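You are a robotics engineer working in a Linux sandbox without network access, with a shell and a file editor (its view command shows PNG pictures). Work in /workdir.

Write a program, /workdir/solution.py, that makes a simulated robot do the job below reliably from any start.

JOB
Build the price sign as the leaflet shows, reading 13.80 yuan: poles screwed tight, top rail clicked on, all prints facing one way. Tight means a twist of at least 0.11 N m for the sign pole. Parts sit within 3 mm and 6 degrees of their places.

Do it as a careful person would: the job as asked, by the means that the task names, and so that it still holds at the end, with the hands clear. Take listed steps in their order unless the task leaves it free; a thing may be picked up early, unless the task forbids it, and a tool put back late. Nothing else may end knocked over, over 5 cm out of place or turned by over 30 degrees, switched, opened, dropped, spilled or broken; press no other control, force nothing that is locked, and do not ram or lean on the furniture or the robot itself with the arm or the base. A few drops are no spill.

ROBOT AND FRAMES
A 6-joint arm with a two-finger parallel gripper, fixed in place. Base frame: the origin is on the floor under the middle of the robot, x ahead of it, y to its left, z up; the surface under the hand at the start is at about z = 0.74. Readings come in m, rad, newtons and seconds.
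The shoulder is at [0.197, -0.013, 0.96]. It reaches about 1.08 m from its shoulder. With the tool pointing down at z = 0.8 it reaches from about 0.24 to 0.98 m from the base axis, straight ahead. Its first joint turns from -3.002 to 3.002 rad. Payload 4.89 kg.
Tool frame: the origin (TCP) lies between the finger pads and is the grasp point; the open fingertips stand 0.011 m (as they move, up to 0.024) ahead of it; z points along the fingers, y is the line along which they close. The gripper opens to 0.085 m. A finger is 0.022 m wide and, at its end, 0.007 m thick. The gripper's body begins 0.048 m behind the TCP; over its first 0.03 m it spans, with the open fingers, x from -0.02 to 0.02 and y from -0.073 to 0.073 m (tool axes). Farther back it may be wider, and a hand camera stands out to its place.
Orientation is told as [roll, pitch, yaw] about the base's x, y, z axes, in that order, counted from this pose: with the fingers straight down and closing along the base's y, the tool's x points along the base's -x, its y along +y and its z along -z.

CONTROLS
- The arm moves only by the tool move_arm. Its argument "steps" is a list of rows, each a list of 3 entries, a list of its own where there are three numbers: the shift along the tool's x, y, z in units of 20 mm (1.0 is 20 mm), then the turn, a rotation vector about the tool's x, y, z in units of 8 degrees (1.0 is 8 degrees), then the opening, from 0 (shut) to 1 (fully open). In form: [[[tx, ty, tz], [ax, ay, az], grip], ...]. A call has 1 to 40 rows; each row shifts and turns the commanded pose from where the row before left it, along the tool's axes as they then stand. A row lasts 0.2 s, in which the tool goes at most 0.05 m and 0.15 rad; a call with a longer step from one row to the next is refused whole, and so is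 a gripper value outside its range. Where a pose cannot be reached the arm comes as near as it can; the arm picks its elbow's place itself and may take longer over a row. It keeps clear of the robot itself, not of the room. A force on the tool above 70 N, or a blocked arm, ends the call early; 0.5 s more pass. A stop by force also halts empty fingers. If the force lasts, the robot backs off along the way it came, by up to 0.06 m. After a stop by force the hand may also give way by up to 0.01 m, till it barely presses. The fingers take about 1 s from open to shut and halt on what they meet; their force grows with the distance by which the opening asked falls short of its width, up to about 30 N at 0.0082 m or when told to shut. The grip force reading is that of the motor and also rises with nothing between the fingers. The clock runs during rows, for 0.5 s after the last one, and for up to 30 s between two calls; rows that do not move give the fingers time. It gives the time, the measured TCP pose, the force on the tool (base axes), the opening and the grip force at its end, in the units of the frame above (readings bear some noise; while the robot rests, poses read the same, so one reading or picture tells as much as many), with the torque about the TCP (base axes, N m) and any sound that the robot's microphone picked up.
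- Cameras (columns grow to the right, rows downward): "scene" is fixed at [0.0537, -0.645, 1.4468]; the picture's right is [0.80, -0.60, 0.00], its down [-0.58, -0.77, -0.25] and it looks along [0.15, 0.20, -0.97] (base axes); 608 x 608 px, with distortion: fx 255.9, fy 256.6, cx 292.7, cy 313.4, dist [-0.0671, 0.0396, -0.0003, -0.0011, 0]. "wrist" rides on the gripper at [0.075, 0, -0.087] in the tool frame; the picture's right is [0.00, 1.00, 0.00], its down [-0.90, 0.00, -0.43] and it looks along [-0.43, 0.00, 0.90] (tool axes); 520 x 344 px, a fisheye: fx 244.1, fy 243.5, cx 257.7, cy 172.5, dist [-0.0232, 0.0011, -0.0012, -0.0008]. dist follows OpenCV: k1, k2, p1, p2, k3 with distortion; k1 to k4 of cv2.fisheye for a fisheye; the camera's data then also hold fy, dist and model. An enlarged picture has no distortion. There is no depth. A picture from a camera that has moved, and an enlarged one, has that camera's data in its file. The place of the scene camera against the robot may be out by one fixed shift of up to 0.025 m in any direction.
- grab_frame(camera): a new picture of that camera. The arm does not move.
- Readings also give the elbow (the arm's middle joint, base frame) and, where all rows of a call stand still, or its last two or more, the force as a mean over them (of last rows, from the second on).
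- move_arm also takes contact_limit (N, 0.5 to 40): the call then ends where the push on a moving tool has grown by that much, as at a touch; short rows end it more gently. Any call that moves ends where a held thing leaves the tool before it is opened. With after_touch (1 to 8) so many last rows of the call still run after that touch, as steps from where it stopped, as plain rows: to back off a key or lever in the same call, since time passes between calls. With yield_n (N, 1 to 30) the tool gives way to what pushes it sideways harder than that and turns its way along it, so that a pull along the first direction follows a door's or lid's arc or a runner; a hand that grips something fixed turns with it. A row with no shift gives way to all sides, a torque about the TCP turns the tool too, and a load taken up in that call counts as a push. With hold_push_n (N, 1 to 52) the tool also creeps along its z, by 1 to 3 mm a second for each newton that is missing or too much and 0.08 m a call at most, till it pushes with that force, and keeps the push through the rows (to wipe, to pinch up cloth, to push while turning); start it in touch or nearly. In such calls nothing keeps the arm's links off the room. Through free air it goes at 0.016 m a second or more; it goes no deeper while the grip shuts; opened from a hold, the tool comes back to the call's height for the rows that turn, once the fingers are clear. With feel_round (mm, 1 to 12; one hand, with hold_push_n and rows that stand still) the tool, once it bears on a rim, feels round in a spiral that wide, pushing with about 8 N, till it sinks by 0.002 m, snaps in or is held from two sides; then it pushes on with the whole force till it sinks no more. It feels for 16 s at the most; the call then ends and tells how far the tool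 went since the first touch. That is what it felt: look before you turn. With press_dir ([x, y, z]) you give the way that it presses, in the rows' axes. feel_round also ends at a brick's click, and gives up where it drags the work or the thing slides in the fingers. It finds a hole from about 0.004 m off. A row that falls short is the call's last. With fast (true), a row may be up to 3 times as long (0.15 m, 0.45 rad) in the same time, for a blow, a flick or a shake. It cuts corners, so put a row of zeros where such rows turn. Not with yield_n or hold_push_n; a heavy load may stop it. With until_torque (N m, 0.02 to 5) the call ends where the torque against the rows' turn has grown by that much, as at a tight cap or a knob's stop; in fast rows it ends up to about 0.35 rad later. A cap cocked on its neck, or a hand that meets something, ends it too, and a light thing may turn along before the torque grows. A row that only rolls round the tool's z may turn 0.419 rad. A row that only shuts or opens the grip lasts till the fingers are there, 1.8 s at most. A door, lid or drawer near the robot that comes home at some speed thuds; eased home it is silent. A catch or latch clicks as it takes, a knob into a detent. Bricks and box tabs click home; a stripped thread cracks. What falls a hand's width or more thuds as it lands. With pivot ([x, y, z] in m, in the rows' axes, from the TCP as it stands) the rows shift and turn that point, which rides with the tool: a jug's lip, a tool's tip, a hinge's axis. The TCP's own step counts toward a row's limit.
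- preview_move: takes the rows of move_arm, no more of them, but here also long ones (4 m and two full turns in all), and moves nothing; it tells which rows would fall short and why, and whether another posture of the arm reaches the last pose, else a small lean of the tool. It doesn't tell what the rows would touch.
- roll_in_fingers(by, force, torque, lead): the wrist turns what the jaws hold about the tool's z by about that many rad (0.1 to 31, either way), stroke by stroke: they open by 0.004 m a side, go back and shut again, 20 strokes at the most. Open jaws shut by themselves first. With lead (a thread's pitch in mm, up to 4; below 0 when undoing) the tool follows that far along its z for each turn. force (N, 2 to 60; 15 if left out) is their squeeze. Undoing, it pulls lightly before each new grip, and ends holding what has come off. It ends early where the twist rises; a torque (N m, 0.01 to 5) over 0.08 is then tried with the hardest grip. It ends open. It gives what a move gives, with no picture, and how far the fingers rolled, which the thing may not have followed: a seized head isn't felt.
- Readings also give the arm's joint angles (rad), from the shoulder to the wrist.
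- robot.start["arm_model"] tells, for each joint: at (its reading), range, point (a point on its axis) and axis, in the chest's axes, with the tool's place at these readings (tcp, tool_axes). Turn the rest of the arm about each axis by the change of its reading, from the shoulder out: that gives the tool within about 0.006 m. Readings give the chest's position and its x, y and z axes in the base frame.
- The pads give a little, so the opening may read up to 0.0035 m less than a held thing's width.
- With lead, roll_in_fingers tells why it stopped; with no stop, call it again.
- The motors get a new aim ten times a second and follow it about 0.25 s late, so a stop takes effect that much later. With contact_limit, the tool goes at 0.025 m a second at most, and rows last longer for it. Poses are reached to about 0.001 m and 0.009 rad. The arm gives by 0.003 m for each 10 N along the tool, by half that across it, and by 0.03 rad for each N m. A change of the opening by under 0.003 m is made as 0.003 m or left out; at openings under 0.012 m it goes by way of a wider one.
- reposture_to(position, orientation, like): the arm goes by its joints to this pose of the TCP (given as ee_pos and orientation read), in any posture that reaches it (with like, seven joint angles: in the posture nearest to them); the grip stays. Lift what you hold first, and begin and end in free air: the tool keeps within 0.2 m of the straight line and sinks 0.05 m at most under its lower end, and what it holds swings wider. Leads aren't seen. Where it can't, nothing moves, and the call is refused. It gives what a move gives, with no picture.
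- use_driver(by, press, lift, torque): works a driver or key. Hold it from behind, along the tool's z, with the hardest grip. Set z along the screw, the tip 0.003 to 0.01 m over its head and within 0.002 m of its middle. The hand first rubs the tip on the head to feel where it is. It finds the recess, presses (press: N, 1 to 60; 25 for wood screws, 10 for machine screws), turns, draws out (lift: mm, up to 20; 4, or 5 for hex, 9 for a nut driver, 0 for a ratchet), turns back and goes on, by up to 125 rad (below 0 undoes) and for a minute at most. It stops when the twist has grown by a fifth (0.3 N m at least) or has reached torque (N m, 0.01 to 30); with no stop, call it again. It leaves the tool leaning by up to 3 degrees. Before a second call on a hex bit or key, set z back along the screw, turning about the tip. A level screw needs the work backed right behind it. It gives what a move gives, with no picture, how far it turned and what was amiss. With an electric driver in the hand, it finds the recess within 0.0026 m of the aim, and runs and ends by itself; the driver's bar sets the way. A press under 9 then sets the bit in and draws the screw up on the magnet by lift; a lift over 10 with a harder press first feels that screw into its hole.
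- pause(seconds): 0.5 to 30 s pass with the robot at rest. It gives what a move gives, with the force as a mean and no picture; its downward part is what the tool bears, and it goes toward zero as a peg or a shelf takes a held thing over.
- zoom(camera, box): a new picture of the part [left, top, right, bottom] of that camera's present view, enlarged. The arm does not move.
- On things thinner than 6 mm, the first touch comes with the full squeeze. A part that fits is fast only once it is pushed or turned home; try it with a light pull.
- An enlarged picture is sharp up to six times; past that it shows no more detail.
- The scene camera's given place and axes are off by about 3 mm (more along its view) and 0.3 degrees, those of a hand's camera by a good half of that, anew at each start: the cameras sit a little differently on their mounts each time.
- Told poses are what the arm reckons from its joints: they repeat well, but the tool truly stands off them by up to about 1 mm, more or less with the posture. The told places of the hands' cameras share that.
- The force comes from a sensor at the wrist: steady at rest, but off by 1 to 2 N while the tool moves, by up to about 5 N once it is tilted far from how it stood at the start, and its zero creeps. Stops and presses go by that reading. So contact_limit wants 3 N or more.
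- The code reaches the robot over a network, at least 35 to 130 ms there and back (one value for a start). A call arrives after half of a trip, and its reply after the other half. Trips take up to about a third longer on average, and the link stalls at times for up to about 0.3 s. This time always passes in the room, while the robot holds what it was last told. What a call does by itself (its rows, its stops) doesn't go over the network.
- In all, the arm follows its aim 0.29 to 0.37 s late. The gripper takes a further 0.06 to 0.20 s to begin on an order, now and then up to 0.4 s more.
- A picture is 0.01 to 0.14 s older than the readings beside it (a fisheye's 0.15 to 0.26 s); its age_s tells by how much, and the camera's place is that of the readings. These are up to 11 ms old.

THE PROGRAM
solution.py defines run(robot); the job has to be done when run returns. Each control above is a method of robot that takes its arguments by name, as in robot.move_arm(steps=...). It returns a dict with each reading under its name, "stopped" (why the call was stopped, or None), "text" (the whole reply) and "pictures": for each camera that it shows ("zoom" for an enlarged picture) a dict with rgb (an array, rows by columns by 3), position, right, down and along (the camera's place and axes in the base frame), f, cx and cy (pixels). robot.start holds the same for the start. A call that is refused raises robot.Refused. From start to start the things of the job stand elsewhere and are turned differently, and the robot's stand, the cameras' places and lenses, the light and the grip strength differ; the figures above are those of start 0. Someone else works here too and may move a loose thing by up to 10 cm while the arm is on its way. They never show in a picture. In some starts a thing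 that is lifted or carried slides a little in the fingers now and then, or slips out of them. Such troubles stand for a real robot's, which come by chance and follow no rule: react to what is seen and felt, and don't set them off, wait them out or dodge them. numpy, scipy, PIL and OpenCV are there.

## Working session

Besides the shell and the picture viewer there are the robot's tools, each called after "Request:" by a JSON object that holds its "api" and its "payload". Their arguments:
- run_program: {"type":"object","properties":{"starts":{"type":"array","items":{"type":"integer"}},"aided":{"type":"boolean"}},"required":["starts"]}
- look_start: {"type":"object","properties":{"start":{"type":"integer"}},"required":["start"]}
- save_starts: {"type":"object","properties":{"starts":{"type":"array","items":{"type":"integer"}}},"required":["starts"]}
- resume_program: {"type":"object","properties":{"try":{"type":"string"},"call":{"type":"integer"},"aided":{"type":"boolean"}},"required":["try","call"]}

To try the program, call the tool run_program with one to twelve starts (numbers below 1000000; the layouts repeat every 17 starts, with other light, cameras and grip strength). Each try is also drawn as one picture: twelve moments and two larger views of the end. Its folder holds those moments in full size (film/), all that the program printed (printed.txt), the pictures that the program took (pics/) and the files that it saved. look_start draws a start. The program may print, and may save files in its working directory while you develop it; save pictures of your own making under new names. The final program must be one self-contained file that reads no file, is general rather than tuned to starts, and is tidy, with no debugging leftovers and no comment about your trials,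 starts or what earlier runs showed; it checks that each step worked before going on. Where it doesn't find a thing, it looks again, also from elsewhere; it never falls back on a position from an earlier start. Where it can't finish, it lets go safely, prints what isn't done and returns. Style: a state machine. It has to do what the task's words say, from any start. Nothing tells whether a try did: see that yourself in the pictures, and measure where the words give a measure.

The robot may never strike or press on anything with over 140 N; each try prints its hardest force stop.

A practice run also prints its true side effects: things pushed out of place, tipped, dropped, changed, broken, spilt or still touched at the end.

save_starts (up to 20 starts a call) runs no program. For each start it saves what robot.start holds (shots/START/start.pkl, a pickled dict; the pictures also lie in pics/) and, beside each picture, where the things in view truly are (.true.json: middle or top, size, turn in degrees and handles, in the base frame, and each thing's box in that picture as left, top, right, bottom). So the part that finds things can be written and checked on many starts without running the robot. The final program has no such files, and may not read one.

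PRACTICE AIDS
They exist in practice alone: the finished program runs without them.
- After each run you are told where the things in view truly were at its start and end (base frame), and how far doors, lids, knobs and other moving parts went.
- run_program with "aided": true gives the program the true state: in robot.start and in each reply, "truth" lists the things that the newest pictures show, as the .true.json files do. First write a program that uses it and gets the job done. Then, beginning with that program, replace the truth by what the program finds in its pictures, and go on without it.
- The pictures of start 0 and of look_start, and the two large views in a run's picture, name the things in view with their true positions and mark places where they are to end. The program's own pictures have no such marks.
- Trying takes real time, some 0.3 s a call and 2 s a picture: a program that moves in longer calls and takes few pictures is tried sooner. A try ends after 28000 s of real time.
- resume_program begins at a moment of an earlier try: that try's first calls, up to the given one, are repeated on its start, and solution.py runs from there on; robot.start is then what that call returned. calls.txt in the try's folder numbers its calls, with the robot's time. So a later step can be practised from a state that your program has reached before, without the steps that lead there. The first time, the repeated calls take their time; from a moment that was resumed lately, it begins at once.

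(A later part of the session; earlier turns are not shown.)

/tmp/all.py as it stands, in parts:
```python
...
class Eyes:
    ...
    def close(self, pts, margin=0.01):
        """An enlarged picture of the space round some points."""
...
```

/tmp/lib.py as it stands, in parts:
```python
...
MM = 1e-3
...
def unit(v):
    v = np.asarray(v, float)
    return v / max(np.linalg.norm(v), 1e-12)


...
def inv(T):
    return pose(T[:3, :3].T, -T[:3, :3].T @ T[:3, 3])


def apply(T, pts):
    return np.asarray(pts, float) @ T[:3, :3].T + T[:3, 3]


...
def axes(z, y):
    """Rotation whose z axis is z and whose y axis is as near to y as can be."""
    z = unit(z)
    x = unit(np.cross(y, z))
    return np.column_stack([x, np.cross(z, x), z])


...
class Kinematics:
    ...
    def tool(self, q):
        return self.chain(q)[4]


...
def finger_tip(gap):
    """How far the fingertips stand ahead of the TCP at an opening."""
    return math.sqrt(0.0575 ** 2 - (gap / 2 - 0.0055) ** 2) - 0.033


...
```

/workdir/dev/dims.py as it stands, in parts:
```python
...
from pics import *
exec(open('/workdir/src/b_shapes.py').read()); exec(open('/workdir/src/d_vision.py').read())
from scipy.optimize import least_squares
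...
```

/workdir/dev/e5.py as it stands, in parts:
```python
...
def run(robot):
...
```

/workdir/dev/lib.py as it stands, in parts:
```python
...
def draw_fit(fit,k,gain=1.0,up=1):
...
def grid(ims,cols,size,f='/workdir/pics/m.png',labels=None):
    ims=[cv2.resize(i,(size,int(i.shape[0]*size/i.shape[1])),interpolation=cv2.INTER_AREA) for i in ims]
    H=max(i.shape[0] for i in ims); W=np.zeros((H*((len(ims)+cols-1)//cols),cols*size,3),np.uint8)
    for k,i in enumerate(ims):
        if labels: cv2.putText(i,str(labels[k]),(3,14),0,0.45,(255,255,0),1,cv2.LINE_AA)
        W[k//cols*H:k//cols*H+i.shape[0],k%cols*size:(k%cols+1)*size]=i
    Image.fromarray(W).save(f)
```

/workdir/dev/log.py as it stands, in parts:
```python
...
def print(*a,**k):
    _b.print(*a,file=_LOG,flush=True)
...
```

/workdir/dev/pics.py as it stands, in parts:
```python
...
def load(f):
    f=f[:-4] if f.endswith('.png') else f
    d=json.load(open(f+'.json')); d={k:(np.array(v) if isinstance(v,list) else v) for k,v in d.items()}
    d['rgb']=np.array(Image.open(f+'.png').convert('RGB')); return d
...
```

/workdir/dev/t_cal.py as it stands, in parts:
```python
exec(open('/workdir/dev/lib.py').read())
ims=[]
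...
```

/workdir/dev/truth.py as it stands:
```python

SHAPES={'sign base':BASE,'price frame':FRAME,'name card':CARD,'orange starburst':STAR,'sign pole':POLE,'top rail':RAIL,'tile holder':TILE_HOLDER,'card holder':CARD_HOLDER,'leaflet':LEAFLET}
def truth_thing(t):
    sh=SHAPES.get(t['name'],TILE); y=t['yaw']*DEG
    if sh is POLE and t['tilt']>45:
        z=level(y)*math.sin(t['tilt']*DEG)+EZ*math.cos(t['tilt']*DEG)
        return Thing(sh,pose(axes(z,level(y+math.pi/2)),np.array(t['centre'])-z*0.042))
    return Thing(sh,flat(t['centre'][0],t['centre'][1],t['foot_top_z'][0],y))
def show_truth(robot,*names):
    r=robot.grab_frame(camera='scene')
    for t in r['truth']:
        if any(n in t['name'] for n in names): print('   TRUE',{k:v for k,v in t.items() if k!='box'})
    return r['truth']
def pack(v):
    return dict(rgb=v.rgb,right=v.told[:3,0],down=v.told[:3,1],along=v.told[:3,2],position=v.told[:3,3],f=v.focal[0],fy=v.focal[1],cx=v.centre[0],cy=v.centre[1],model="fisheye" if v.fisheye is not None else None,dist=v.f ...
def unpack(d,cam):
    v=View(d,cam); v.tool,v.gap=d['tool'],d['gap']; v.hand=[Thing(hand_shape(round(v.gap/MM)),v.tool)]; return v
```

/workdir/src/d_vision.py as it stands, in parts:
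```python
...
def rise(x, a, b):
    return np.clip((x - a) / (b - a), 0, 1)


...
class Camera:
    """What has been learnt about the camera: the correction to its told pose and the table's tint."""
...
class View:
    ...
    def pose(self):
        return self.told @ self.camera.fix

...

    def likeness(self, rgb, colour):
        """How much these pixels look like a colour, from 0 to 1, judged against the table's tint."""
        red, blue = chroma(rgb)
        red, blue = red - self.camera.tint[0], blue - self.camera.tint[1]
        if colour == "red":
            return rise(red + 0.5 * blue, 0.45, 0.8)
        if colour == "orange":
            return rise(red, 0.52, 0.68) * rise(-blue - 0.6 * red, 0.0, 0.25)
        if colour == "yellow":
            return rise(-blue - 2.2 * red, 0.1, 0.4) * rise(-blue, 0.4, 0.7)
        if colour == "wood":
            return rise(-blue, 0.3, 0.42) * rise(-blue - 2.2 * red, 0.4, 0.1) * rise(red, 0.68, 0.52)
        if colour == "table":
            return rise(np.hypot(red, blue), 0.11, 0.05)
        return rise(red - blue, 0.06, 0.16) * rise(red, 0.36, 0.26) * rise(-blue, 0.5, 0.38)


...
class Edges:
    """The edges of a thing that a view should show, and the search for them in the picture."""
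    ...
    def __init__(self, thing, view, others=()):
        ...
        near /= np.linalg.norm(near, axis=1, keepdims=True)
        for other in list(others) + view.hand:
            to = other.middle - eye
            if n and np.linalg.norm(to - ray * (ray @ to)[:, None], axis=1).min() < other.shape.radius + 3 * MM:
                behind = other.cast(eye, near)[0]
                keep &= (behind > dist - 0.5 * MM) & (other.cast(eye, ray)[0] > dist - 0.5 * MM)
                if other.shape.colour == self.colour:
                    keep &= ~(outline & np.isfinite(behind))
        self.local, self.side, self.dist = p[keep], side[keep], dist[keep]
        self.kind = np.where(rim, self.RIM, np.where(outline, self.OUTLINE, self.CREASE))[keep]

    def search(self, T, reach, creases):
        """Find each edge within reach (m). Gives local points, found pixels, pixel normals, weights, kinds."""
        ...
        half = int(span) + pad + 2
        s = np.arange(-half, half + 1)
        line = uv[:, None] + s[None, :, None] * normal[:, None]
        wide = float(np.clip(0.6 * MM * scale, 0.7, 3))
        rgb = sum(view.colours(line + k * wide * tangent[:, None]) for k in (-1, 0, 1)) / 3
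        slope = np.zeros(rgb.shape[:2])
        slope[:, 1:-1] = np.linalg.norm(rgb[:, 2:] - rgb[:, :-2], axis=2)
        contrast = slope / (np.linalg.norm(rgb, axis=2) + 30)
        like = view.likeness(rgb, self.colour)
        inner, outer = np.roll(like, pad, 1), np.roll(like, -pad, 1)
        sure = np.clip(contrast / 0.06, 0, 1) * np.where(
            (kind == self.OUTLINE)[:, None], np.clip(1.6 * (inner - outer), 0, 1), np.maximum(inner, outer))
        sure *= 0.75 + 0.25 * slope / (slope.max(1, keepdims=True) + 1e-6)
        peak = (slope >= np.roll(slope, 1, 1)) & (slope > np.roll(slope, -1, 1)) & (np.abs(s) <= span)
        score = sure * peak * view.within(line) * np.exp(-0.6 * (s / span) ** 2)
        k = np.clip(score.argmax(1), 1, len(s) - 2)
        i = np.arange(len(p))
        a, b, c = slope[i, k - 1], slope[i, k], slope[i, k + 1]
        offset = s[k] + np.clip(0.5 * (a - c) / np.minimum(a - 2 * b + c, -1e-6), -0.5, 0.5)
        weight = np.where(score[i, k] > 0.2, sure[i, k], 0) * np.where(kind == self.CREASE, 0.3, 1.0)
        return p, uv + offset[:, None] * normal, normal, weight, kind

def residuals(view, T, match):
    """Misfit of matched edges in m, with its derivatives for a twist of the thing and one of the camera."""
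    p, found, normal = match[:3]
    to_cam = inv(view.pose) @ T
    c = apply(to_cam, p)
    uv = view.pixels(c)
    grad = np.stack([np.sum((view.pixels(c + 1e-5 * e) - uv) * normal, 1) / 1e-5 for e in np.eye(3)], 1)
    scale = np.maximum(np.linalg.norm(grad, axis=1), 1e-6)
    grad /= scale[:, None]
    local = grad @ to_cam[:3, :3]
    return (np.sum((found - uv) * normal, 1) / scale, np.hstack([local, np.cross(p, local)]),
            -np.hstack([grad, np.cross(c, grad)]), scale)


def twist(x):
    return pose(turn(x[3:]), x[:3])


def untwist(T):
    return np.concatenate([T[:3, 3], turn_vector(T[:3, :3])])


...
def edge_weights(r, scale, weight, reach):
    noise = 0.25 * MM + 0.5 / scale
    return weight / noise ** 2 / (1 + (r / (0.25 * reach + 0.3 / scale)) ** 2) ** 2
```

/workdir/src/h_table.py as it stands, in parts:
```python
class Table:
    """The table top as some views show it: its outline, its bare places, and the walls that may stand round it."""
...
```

View /workdir/pics/m.png

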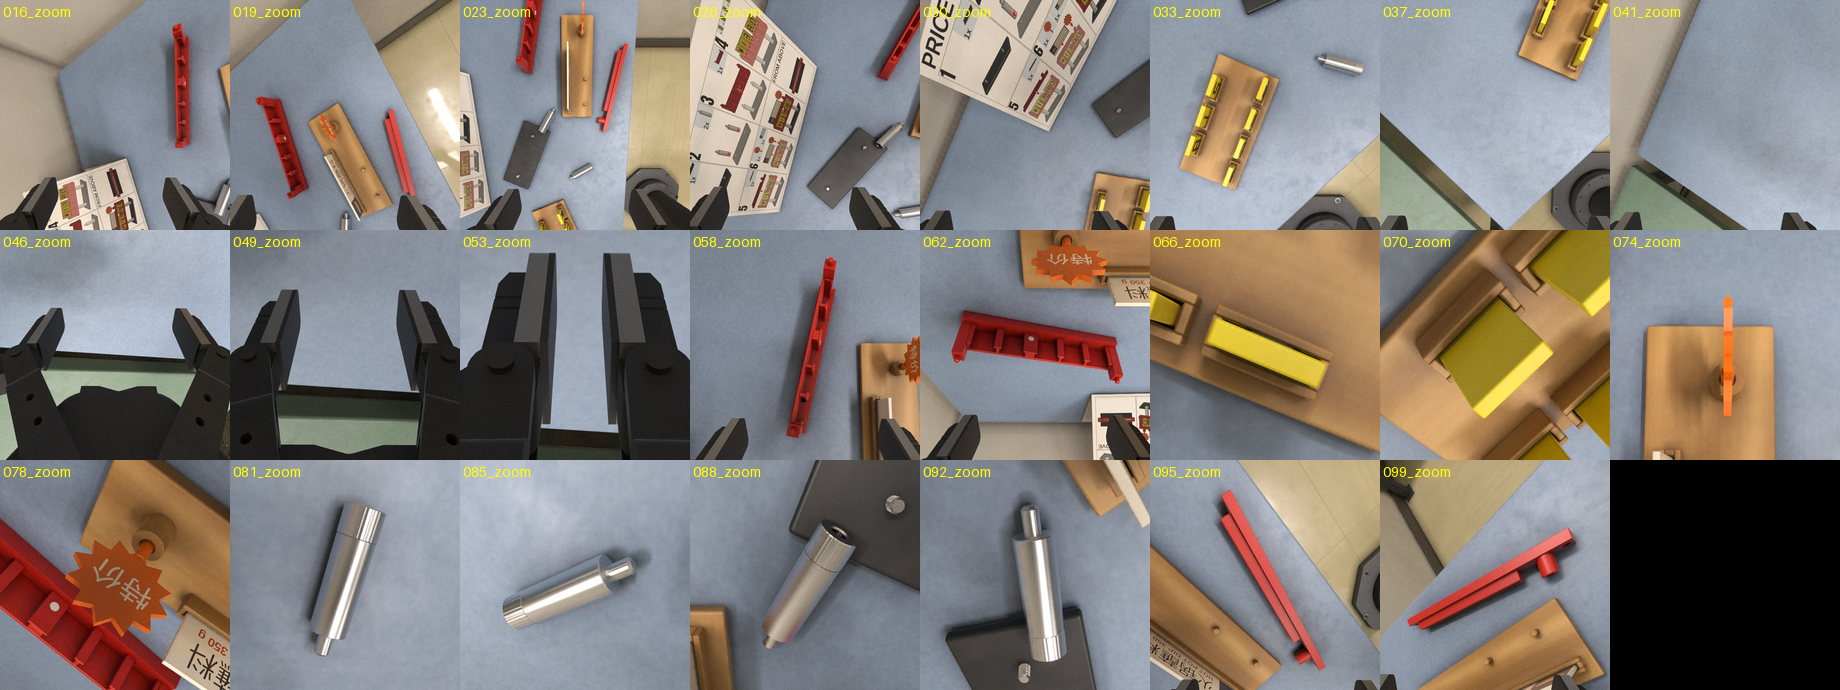

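Request:
{"api": "run_program", "payload": {"starts": [17,20,22,24,26,27,30,32], "aided": true}}

```text
start 17: the program ran to its end; ended at 132 s after 82 calls; force stops 0; side effects: none; picture: runs/021_start17/film.png
truly, at the start (base frame, m): sign base middle [0.225, -0.522, 0.752], turned -162.0 degrees; price frame middle [-0.05, -0.689, 0.782], turned 57.0 degrees; yuan tile middle [0.485, -0.478, 0.781], turned -135.0 degrees; number one tile middle [0.599, -0.477, 0.781], turned -135.0 degrees; number three tile middle [0.598, -0.363, 0.781], turned -135.0 degrees; number eight tile middle [0.636, -0.438, 0.781], turned -135.0 degrees; number zero tile middle [0.523, -0.44, 0.781], turned -135.0 degrees; name card middle [0.108, -0.737, 0.782], turned -140.0 degrees; orange starburst middle [-0.016, -0.792, 0.795], turned -140.0 degrees; sign pole middle [0.116, -0.877, 0.751], turned 57.0 degrees; sign pole middle [0.294, -0.703, 0.751], turned 79.0 degrees; top rail middle [0.124, -0.803, 0.755], turned -135.0 degrees; number seven tile middle [0.56, -0.401, 0.781], turned -135.0 degrees; tile holder middle [0.57, -0.449, 0.754], turned -135.0 degrees; number five tile middle [0.561, -0.515, 0.781], turned -135.0 degrees
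truly, at the end (base frame, m): sign base middle [0.225, -0.522, 0.752], turned -162.0 degrees; price frame middle [-0.05, -0.689, 0.782], turned 57.0 degrees; yuan tile middle [0.485, -0.478, 0.781], turned -135.0 degrees; number one tile middle [0.599, -0.477, 0.781], turned -135.0 degrees; number three tile middle [0.598, -0.363, 0.781], turned -135.0 degrees; number eight tile middle [0.636, -0.438, 0.781], turned -135.0 degrees; number zero tile middle [0.523, -0.44, 0.781], turned -135.0 degrees; name card middle [0.108, -0.737, 0.782], turned -140.0 degrees; orange starburst middle [-0.016, -0.792, 0.795], turned -140.0 degrees; sign pole middle [0.116, -0.877, 0.751], turned 57.0 degrees; sign pole middle [0.294, -0.703, 0.751], turned 79.0 degrees; top rail middle [0.124, -0.803, 0.755], turned -135.0 degrees; card holder middle [0.061, -0.743, 0.756], turned -140.0 degrees; leaflet middle [0.475, -0.818, 0.873], turned -131.0 degrees

start 20: the program ran to its end; ended at 123 s after 78 calls; force stops 0; side effects: none; picture: runs/021_start20/film.png
truly, at the start (base frame, m): sign base middle [0.4, 0.655, 0.752], turned 74.0 degrees; price frame middle [0.69, 0.823, 0.782], turned -175.0 degrees; yuan tile middle [0.226, 0.729, 0.781], turned -1.0 degrees; number one tile middle [0.147, 0.811, 0.781], turned -1.0 degrees; number three tile middle [0.064, 0.733, 0.781], turned -1.0 degrees; number eight tile middle [0.093, 0.812, 0.781], turned -1.0 degrees; number zero tile middle [0.172, 0.73, 0.781], turned -1.0 degrees; name card middle [0.748, 0.593, 0.782], turned -19.0 degrees; orange starburst middle [0.858, 0.515, 0.795], turned -19.0 degrees; sign pole middle [0.571, 0.481, 0.751], turned -78.0 degrees; sign pole middle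 [0.779, 0.474, 0.751], turned 133.0 degrees; top rail middle [0.637, 0.69, 0.751], turned 7.0 degrees; number seven tile middle [0.118, 0.731, 0.781], turned -1.0 degrees; number five tile middle [0.201, 0.81, 0.781], turned -1.0 degrees; tile holder middle [0.146, 0.771, 0.754], turned -1.0 degrees
truly, at the end (base frame, m): sign base middle [0.4, 0.655, 0.752], turned 74.0 degrees; price frame middle [0.69, 0.823, 0.782], turned -175.0 degrees; yuan tile middle [0.226, 0.729, 0.781], turned -1.0 degrees; number one tile middle [0.147, 0.811, 0.781], turned -1.0 degrees; number three tile middle [0.064, 0.733, 0.781], turned -1.0 degrees; number eight tile middle [0.093, 0.812, 0.781], turned -1.0 degrees; number zero tile middle [0.172, 0.73, 0.781], turned -1.0 degrees; name card middle [0.748, 0.593, 0.782], turned -19.0 degrees; orange starburst middle [0.858, 0.515, 0.795], turned -19.0 degrees; sign pole middle [0.571, 0.481, 0.751], turned -78.0 degrees; sign pole middle [0.779, 0.474, 0.751], turned 133.0 degrees; top rail middle [0.637, 0.69, 0.751], turned 7.0 degrees; leaflet middle [0.443, 0.973, 0.873], turned 1.0 degrees; card holder middle [0.778, 0.556, 0.756], turned -19.0 degrees; number five tile middle [0.201, 0.81, 0.781], turned -1.0 degrees; tile holder middle [0.146, 0.771, 0.754], turned -1.0 degrees

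start 22: the program ran to its end; ended at 127 s after 78 calls; force stops 0; side effects: none; picture: runs/021_start22/film.png
truly, at the start (base frame, m): sign base middle [0.436, 0.599, 0.752], turned -96.0 degrees; price frame middle [0.653, 0.77, 0.782], turned -18.0 degrees; yuan tile middle [0.247, 0.698, 0.781], turned 6.0 degrees; number one tile middle [0.158, 0.769, 0.781], turned 6.0 degrees; number three tile middle [0.086, 0.681, 0.781], turned 6.0 degrees; number eight tile middle [0.105, 0.763, 0.781], turned 6.0 degrees; number zero tile middle [0.194, 0.692, 0.781], turned 6.0 degrees; name card middle [0.628, 0.619, 0.782], turned 9.0 degrees; orange starburst middle [0.762, 0.602, 0.795], turned 9.0 degrees; sign pole middle [0.301, 0.544, 0.751], turned 31.0 degrees; sign pole middle [0.699, 0.508, 0.751], turned 51.0 degrees; top rail middle [0.638, 0.481, 0.751], turned 174.0 degrees
truly, at the end (base frame, m): sign base middle [0.436, 0.599, 0.752], turned -96.0 degrees; price frame middle [0.653, 0.77, 0.782], turned -18.0 degrees; yuan tile middle [0.247, 0.698, 0.781], turned 6.0 degrees; number one tile middle [0.158, 0.769, 0.781], turned 6.0 degrees; number three tile middle [0.086, 0.681, 0.781], turned 6.0 degrees; number eight tile middle [0.105, 0.763, 0.781], turned 6.0 degrees; number zero tile middle [0.194, 0.692, 0.781], turned 6.0 degrees; name card middle [0.628, 0.619, 0.782], turned 9.0 degrees; orange starburst middle [0.762, 0.602, 0.795], turned 9.0 degrees; sign pole middle [0.301, 0.544, 0.751], turned 31.0 degrees; sign pole middle [0.699, 0.508, 0.751], turned 51.0 degrees; top rail middle [0.638, 0.481, 0.751], turned 174.0 degrees; card holder middle [0.672, 0.6, 0.756], turned 9.0 degrees

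start 24: the program ran to its end; ended at 131 s after 79 calls; force stops 0; side effects: none; picture: runs/021_start24/film.png
truly, at the start (base frame, m): sign base middle [0.509, 0.584, 0.752], turned 16.0 degrees; price frame middle [0.77, 0.62, 0.782], turned -2.0 degrees; yuan tile middle [0.256, 0.44, 0.781], turned -7.0 degrees; number one tile middle [0.185, 0.529, 0.781], turned -7.0 degrees; number three tile middle [0.095, 0.459, 0.781], turned -7.0 degrees; number eight tile middle [0.132, 0.535, 0.781], turned -7.0 degrees; number zero tile middle [0.203, 0.446, 0.781], turned -7.0 degrees; name card middle [0.747, 0.545, 0.782], turned -11.0 degrees; orange starburst middle [0.868, 0.484, 0.795], turned -11.0 degrees; sign pole middle [0.408, 0.347, 0.751], turned 76.0 degrees; top rail middle [0.866, 0.384, 0.751], turned 179.0 degrees; number five tile middle [0.239, 0.523, 0.781], turned -7.0 degrees; number seven tile middle [0.149, 0.453, 0.781], turned -7.0 degrees; tile holder middle [0.181, 0.489, 0.754], turned -7.0 degrees
truly, at the end (base frame, m): sign base middle [0.509, 0.584, 0.752], turned 16.0 degrees; price frame middle [0.77, 0.62, 0.782], turned -2.0 degrees; yuan tile middle [0.256, 0.44, 0.781], turned -7.0 degrees; number one tile middle [0.185, 0.529, 0.781], turned -7.0 degrees; number three tile middle [0.095, 0.459, 0.781], turned -7.0 degrees; number eight tile middle [0.132, 0.535, 0.781], turned -7.0 degrees; number zero tile middle [0.203, 0.446, 0.781], turned -7.0 degrees; name card middle [0.747, 0.545, 0.782], turned -11.0 degrees; orange starburst middle [0.868, 0.484, 0.795], turned -11.0 degrees; sign pole middle [0.408, 0.347, 0.751], turned 76.0 degrees; sign pole middle [0.835, 0.665, 0.751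], turned -15.0 degrees; top rail middle [0.866, 0.384, 0.751], turned 179.0 degrees; card holder middle [0.782, 0.513, 0.756], turned -11.0 degrees; leaflet middle [0.464, 0.834, 0.873], turned 1.0 degrees

start 26: the program ran to its end; ended at 129 s after 81 calls; force stops 0; side effects: none; picture: runs/021_start26/film.png
truly, at the start (base frame, m): sign base middle [0.588, 0.139, 0.752], turned -126.0 degrees; price frame middle [0.845, -0.136, 0.782], turned -103.0 degrees; yuan tile middle [0.684, 0.37, 0.781], turned -84.0 degrees; number one tile middle [0.755, 0.459, 0.781], turned -84.0 degrees; number three tile middle [0.667, 0.531, 0.781], turned -84.0 degrees; number eight tile middle [0.749, 0.513, 0.781], turned -84.0 degrees; number zero tile middle [0.678, 0.424, 0.781], turned -84.0 degrees; name card middle [0.568, -0.1, 0.782], turned -84.0 degrees; orange starburst middle [0.545, -0.233, 0.795], turned -84.0 degrees; sign pole middle [0.887, -0.171, 0.751], turned 123.0 degrees; sign pole middle [0.766, 0.035, 0.751], turned 130.0 degrees; top rail middle [0.722, -0.214, 0.751], turned 80.0 degrees; card holder middle [0.547, -0.142, 0.756], turned -84.0 degrees
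truly, at the end (base frame, m): sign base middle [0.588, 0.139, 0.752], turned -126.0 degrees; price frame middle [0.845, -0.136, 0.782], turned -103.0 degrees; yuan tile middle [0.684, 0.37, 0.781], turned -84.0 degrees; number one tile middle [0.755, 0.459, 0.781], turned -84.0 degrees; number three tile middle [0.667, 0.531, 0.781], turned -84.0 degrees; number eight tile middle [0.749, 0.513, 0.781], turned -84.0 degrees; number zero tile middle [0.678, 0.424, 0.781], turned -84.0 degrees; name card middle [0.568, -0.1, 0.782], turned -84.0 degrees; orange starburst middle [0.545, -0.233, 0.795], turned -84.0 degrees; sign pole middle [0.887, -0.171, 0.751], turned 123.0 degrees; sign pole middle [0.766, 0.035, 0.751], turned 130.0 degrees; top rail middle [0.722, -0.214, 0.751], turned 80.0 degrees; card holder middle [0.547, -0.142, 0.756], turned -84.0 degrees; leaflet middle [0.997, 0.233, 0.873], turned -93.0 degrees

start 27: the program ran to its end; ended at 125 s after 78 calls; force stops 0; side effects: none; picture: runs/021_start27/film.png
truly, at the start (base frame, m): sign base middle [0.363, 0.652, 0.752], turned -84.0 degrees; price frame middle [0.689, 0.709, 0.782], turned 1.0 degrees; yuan tile middle [0.152, 0.554, 0.781], turned -5.0 degrees; number one tile middle [0.078, 0.641, 0.781], turned -5.0 degrees; number three tile middle [-0.01, 0.568, 0.781], turned -5.0 degrees; number eight tile middle [0.024, 0.645, 0.781], turned -5.0 degrees; number zero tile middle [0.098, 0.559, 0.781], turned -5.0 degrees; name card middle [0.672, 0.548, 0.782], turned 0.0 degrees; orange starburst middle [0.802, 0.51, 0.795], turned 0.0 degrees; sign pole middle [0.764, 0.593, 0.751], turned 95.0 degrees; sign pole middle [0.795, 0.446, 0.754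], turned -40.0 degrees; top rail middle [0.693, 0.641, 0.755], turned -2.0 degrees; number seven tile middle [0.044, 0.563, 0.781], turned -5.0 degrees; tile holder middle [0.075, 0.601, 0.754], turned -5.0 degrees; number five tile middle [0.132, 0.636, 0.781], turned -5.0 degrees
truly, at the end (base frame, m): sign base middle [0.363, 0.652, 0.752], turned -84.0 degrees; price frame middle [0.689, 0.709, 0.782], turned 1.0 degrees; yuan tile middle [0.152, 0.554, 0.781], turned -5.0 degrees; number one tile middle [0.078, 0.641, 0.781], turned -5.0 degrees; number three tile middle [-0.01, 0.568, 0.781], turned -5.0 degrees; number eight tile middle [0.024, 0.645, 0.781], turned -5.0 degrees; number zero tile middle [0.098, 0.559, 0.781], turned -5.0 degrees; name card middle [0.672, 0.548, 0.782], turned 0.0 degrees; orange starburst middle [0.802, 0.51, 0.795], turned 0.0 degrees; sign pole middle [0.764, 0.593, 0.751], turned 95.0 degrees; sign pole middle [0.795, 0.446, 0.754], turned -40.0 degrees; top rail middle [0.693, 0.641, 0.755], turned -2.0 degrees; card holder middle [0.712, 0.523, 0.756], turned 0.0 degrees; leaflet middle [0.422, 0.918, 0.873], turned -13.0 degrees

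start 30: the program ran to its end; ended at 128 s after 81 calls; force stops 0; side effects: none; picture: runs/021_start30/film.png
truly, at the start (base frame, m): sign base middle [0.38, 0.655, 0.752], turned -34.0 degrees; price frame middle [0.647, 0.713, 0.782], turned -170.0 degrees; yuan tile middle [0.18, 0.616, 0.781], turned 3.0 degrees; number one tile middle [0.095, 0.692, 0.781], turned 3.0 degrees; number three tile middle [0.018, 0.608, 0.781], turned 3.0 degrees; number eight tile middle [0.041, 0.689, 0.781], turned 3.0 degrees; number zero tile middle [0.126, 0.613, 0.781], turned 3.0 degrees; name card middle [0.666, 0.511, 0.782], turned -8.0 degrees; orange starburst middle [0.79, 0.456, 0.795], turned -8.0 degrees; sign pole middle [0.828, 0.508, 0.763], turned 105.0 degrees; sign pole middle [0.486, 0.407, 0.751], turned -41.0 degrees; top rail middle [0.704, 0.589, 0.755], turned -3.0 degrees; number seven tile middle [0.072, 0.611, 0.781], turned 3.0 degrees; number five tile middle [0.149, 0.695, 0.781], turned 3.0 degrees; tile holder middle [0.097, 0.652, 0.754], turned 3.0 degrees
truly, at the end (base frame, m): sign base middle [0.38, 0.655, 0.752], turned -34.0 degrees; price frame middle [0.647, 0.713, 0.782], turned -170.0 degrees; yuan tile middle [0.18, 0.616, 0.781], turned 3.0 degrees; number one tile middle [0.095, 0.692, 0.781], turned 3.0 degrees; number three tile middle [0.018, 0.608, 0.781], turned 3.0 degrees; number eight tile middle [0.041, 0.689, 0.781], turned 3.0 degrees; number zero tile middle [0.126, 0.613, 0.781], turned 3.0 degrees; name card middle [0.666, 0.511, 0.782], turned -8.0 degrees; orange starburst middle [0.79, 0.456, 0.795], turned -8.0 degrees; sign pole middle [0.828, 0.508, 0.763], turned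 105.0 degrees; sign pole middle [0.486, 0.407, 0.751], turned -41.0 degrees; top rail middle [0.704, 0.589, 0.755], turned -3.0 degrees; card holder middle [0.702, 0.481, 0.756], turned -8.0 degrees

start 32: the program ran to its end; ended at 123 s after 78 calls; force stops 0; side effects: none; picture: runs/021_start32/film.png
truly, at the start (base frame, m): sign base middle [0.493, 0.586, 0.752], turned 77.0 degrees; price frame middle [0.777, 0.772, 0.782], turned 100.0 degrees; yuan tile middle [0.272, 0.654, 0.781], turned 32.0 degrees; number one tile middle [0.161, 0.679, 0.781], turned 32.0 degrees; number three tile middle [0.134, 0.569, 0.781], turned 32.0 degrees; number eight tile middle [0.115, 0.651, 0.781], turned 32.0 degrees; number zero tile middle [0.226, 0.625, 0.781], turned 32.0 degrees; name card middle [0.733, 0.54, 0.782], turned 3.0 degrees; orange starburst middle [0.865, 0.511, 0.795], turned 3.0 degrees; sign pole middle [0.624, 0.572, 0.751], turned 97.0 degrees; sign pole middle [0.628, 0.732, 0.751], turned 34.0 degrees; top rail middle [0.61, 0.392, 0.751], turned 166.0 degrees; number seven tile middle [0.18, 0.597, 0.781], turned 32.0 degrees; tile holder middle [0.182, 0.646, 0.754], turned 32.0 degrees; number five tile middle [0.207, 0.708, 0.781], turned 32.0 degrees
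truly, at the end (base frame, m): sign base middle [0.493, 0.586, 0.752], turned 77.0 degrees; price frame middle [0.777, 0.772, 0.782], turned 100.0 degrees; yuan tile middle [0.272, 0.654, 0.781], turned 32.0 degrees; number one tile middle [0.161, 0.679, 0.781], turned 32.0 degrees; number three tile middle [0.134, 0.569, 0.781], turned 32.0 degrees; number eight tile middle [0.115, 0.651, 0.781], turned 32.0 degrees; number zero tile middle [0.226, 0.625, 0.781], turned 32.0 degrees; name card middle [0.733, 0.54, 0.782], turned 3.0 degrees; orange starburst middle [0.865, 0.511, 0.795], turned 3.0 degrees; sign pole middle [0.624, 0.572, 0.751], turned 97.0 degrees; sign pole middle [0.628, 0.732, 0.751], turned 34.0 degrees; top rail middle [0.61, 0.392, 0.751], turned 166.0 degrees; card holder middle [0.774, 0.518, 0.756], turned 3.0 degrees; number seven tile middle [0.18, 0.597, 0.781], turned 32.0 degrees; number five tile middle [0.207, 0.708, 0.781], turned 32.0 degrees; tile holder middle [0.182, 0.646, 0.754], turned 32.0 degrees
```

```bash
cd /workdir; python3 - <<'E'
s=open('src/d_vision.py').read()
s=s.replace('''        self.local, self.side, self.dist = p[keep], side[keep], dist[keep]
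''','''        self.local, self.side = p[keep], side[keep]
''')
s=s.replace('''        like = view.likeness(rgb, self.colour)
        inner, outer = np.roll(like, pad, 1), np.roll(like, -pad, 1)
        sure = np.clip(contrast / 0.06, 0, 1) * np.where(
            (kind == self.OUTLINE)[:, None], np.clip(1.6 * (inner - outer), 0, 1), np.maximum(inner, outer))
''','''        grey = self.colour == "grey"
        like = 1 - view.bareness(rgb) if grey else view.likeness(rgb, self.colour)
        inner, outer = np.roll(like, pad, 1), np.roll(like, -pad, 1)
        border = np.clip(1.6 * (inner - outer), 0.4 if grey else 0, 1)
        sure = np.clip(contrast / 0.06, 0, 1) * np.where((kind == self.OUTLINE)[:, None], border,
                                                         1.0 if grey else np.maximum(inner, outer))
''')
s=s.replace('''    def likeness(self, rgb, colour):''','''    def bareness(self, rgb):
        """How much these pixels look like the table outside deep shadow."""
        return self.likeness(rgb, "table") * rise(rgb[..., 1] / self.brightness, 0.3, 0.55)

    def likeness(self, rgb, colour):''')
s=s.replace('''def residuals(view''','''class PadEdges(Edges):
    """The edges of the two finger pads, in tool axes."""

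    def __init__(self, view):
        self.view, self.colour = view, "grey"
        g, tip = view.gap / 2 / MM + PAD["inset"], finger_tip(view.gap) / MM + PAD["tip"]
        w, back, thick, skin, r = PAD["half"], tip - PAD["long"], PAD["thick"], PAD["skin"], PAD["round"]
        eye = apply(inv(view.tool), view.pose[:3, 3]) / MM
        out = unit([tip - r - eye[2], 0, eye[0] - w + r]) * r + (w - r, 0, tip - r)
        lines = [((-w, g, back + 2), (-w, g, tip - r - 2), (0, -1, 0), 10, self.OUTLINE),
                 ((r + 1 - w, g, tip), (w - r - 1, g, tip), (0, -1, 1), 6, self.OUTLINE),
                 ((out[0], g + 1, out[2]), (out[0], g + thick - 1, out[2]), (1, 0, 1), 8, self.OUTLINE),
                 ((w, g + thick, tip - 11), (w, g + thick, tip - r - 1), (0, 1, 0), 4, self.OUTLINE),
                 ((-w, g + 0.6, back), (-w, g + skin - 0.6, back), (-1, 0, -1), 5, self.OUTLINE),
                 ((w, g + skin + 1, back), (w, g + thick - 1, back), (1, 0, -1), 8, self.CREASE),
                 ((w, g + skin, back + 2), (w, g + skin, tip - r - 2), (0, 1, 0), 12, self.CREASE),
                 ((w, g + thick, back + 2), (w, g + thick, tip - 16), (0, 1, 0), 8, self.CREASE)]
        rows = [(p * flip * MM, unit(np.subtract(b, a)) * flip, np.multiply(n, flip), kind)
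                for flip in ((1, 1, 1), (1, -1, 1)) for a, b, n, count, kind in lines
                for p in np.linspace(a, b, count)]
        self.local, along, outward, self.kind = map(np.array, zip(*rows))
        side = np.cross(along, self.local - eye * MM)
        side *= (np.sign(np.sum(side * outward, 1)) / np.linalg.norm(side, axis=1))[:, None]
        self.side = side @ view.tool[:3, :3].T


PAD = dict(inset=0.0, tip=0.0, half=11.0, long=37.5, thick=7.5, skin=1.9, round=4.0)


def calibrate(views):
    """Correct the camera's told pose from pictures of the fingers. Gives the share of their outline that fits."""
    camera, prior = views[0].camera, np.diag(np.repeat((1.7 * MM, 0.003), 3) ** -2)
    for reach in np.array((5, 5, 3, 2, 1.2, 0.7, 0.5, 0.5)) * MM:
        matches = [PadEdges(v).search(v.tool, reach, reach < MM) for v in views]
        for _ in range(4):
            H, g, good = prior, -prior @ untwist(camera.fix), []
            for view, match in zip(views, matches):
                r, _, J, scale = residuals(view, view.tool, match)
                w = edge_weights(r, scale, np.sqrt(match[3]), reach) * (4 if reach < MM else 1)
                H, g = H + (J.T * w) @ J, g + (J.T * w) @ r
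                good += list(((match[3] > 0) & (np.abs(r) < 0.3 * MM))[match[4] == Edges.OUTLINE])
            camera.fix = camera.fix @ twist(np.linalg.solve(H, g))
    return float(np.mean(good))


def residuals(view''')
open('src/d_vision.py','w').write(s)
E
cat >> dev/lib.py <<'E'
class Data:
    def __init__(s,run):
        s.run=run; s.tr,vs,s.inside,fv,close=pickle.load(open(run+'/log.pkl','rb')); s.cam=Camera()
        s.views=[unpack(d,s.cam) for d in vs]; s.table=Table(s.views,s.inside)
        s.fv=[unpack(d,s.cam) for d in fv]; s.close={k:[unpack(d,s.cam) for d in v] for k,v in close.items()}
        s.things={k:truth_thing(t) for k,t in s.tr.items()}
RUNS=sorted(glob.glob('/workdir/runs/02[01]_*'))
E
cat > dev/t_pad.py <<'E'
exec(open('/workdir/dev/lib.py').read())
D=[Data(r) for r in RUNS]
ims=[]
for it in range(3):
    keys=[k for k in PAD if k not in('tip','half')]; n=len(keys); H=np.zeros((n+6*len(D),)*2); G=np.zeros(len(H))
    H[:n,:n]=np.eye(n)/0.5**2
    for i,d in enumerate(D):
        d.cam.fix=np.eye(4); sh=calibrate(d.fv); o=n+6*i
        pr=np.diag(np.repeat((1.7*MM,0.003),3)**-2); H[o:o+6,o:o+6]+=pr; G[o:o+6]-=pr@untwist(d.cam.fix); rms=[]
        for v in d.fv:
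            e=PadEdges(v); m=e.search(v.tool,0.5*MM,True); r,J,Jc,sc=residuals(v,v.tool,m); w=edge_weights(r,sc,np.sqrt(m[3]),0.5*MM)*4
            A=np.zeros((len(r),len(H))); A[:,o:o+6]=Jc
            for k,key in enumerate(keys):
                PAD[key]+=0.01; A[:,k]=np.sum(J[:,:3]*(PadEdges(v).local-e.local),1)/0.01; PAD[key]-=0.01
            H+=(A.T*w)@A; G+=(A.T*w)@r; rms.append(np.sqrt(np.sum(w*r*r)/w.sum())*1000)
            if it==2 and i in(0,4):
                f=type('o',(),dict(views=[v],matches=[m],T=v.tool)); ims.append(draw_fit(f,0,2))
        if it==2: print(d.run[-12:],'%.2f'%sh,untwist(d.cam.fix)*1000,np.array(rms),d.cam.tint,d.table.half*2,len(d.table.walls))
    x=np.linalg.solve(H,G)
    for k,key in enumerate(keys): PAD[key]+=x[k]
    print({k:round(v,2) for k,v in PAD.items()})
F=np.array([untwist(d.cam.fix) for d in D])*1000; print(F.mean(0),F.std(0))
grid(ims,3,600)
E
python3 dev/t_pad.py | sed 's/np.float64//g'
```

```text
{'inset': (-0.02), 'tip': 0.0, 'half': 11.0, 'long': (37.11), 'thick': (7.29), 'skin': (1.8), 'round': (4.07)}
{'inset': (-0.02), 'tip': 0.0, 'half': 11.0, 'long': (37.13), 'thick': (7.08), 'skin': (1.7), 'round': (4.42)}
/020_start18 0.87 [-0.54  0.49 -3.31  3.13 -1.82 -3.  ] [0.09 0.06 0.04] [-0.07  0.08] [1.29 0.69] 2
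/021_start17 0.87 [ 0.28 -0.03 -1.4   0.19 -0.97  0.7 ] [0.1  0.08 0.05] [-0.02  0.03] [1.29 0.7 ] 3
/021_start20 0.90 [ 0.52  0.08  0.28  2.9  -0.24 -0.68] [0.09 0.06 0.05] [-0.16  0.15] [0.69 1.29] 3
/021_start22 0.88 [ 0.51 -1.7   0.5   0.44  0.2  -1.19] [0.09 0.06 0.05] [-0.08  0.07] [1.29 0.7 ] 3
/021_start24 0.95 [-2.73  0.9  -0.8   3.42  0.15  0.59] [0.09 0.08 0.05] [-0.03  0.01] [0.7  1.29] 3
/021_start26 0.91 [-0.34  0.07 -1.8   0.37  1.42  0.22] [0.09 0.06 0.07] [-0.11  0.11] [0.69 1.29] 3
/021_start27 0.85 [ 2.22 -0.14 -2.55  0.4   1.03 -2.97] [0.09 0.07 0.05] [-0.1   0.09] [1.29 0.7 ] 3
/021_start30 0.89 [-0.55 -2.45 -1.46  2.36 -1.43 -2.58] [0.1  0.07 0.04] [-0.06  0.02] [0.7  1.29] 3
/021_start32 0.85 [-0.24 -1.11 -0.99  0.13  1.21  1.67] [0.1  0.08 0.05] [-0.09  0.04] [0.7  1.29] 3
{'inset': (-0.02), 'tip': 0.0, 'half': 11.0, 'long': (37.23), 'thick': (6.84), 'skin': (1.61), 'round': (4.74)}
[-0.1  -0.43 -1.28  1.48 -0.05 -0.81] [1.23 1.03 1.15 1.34 1.1  1.64]
```

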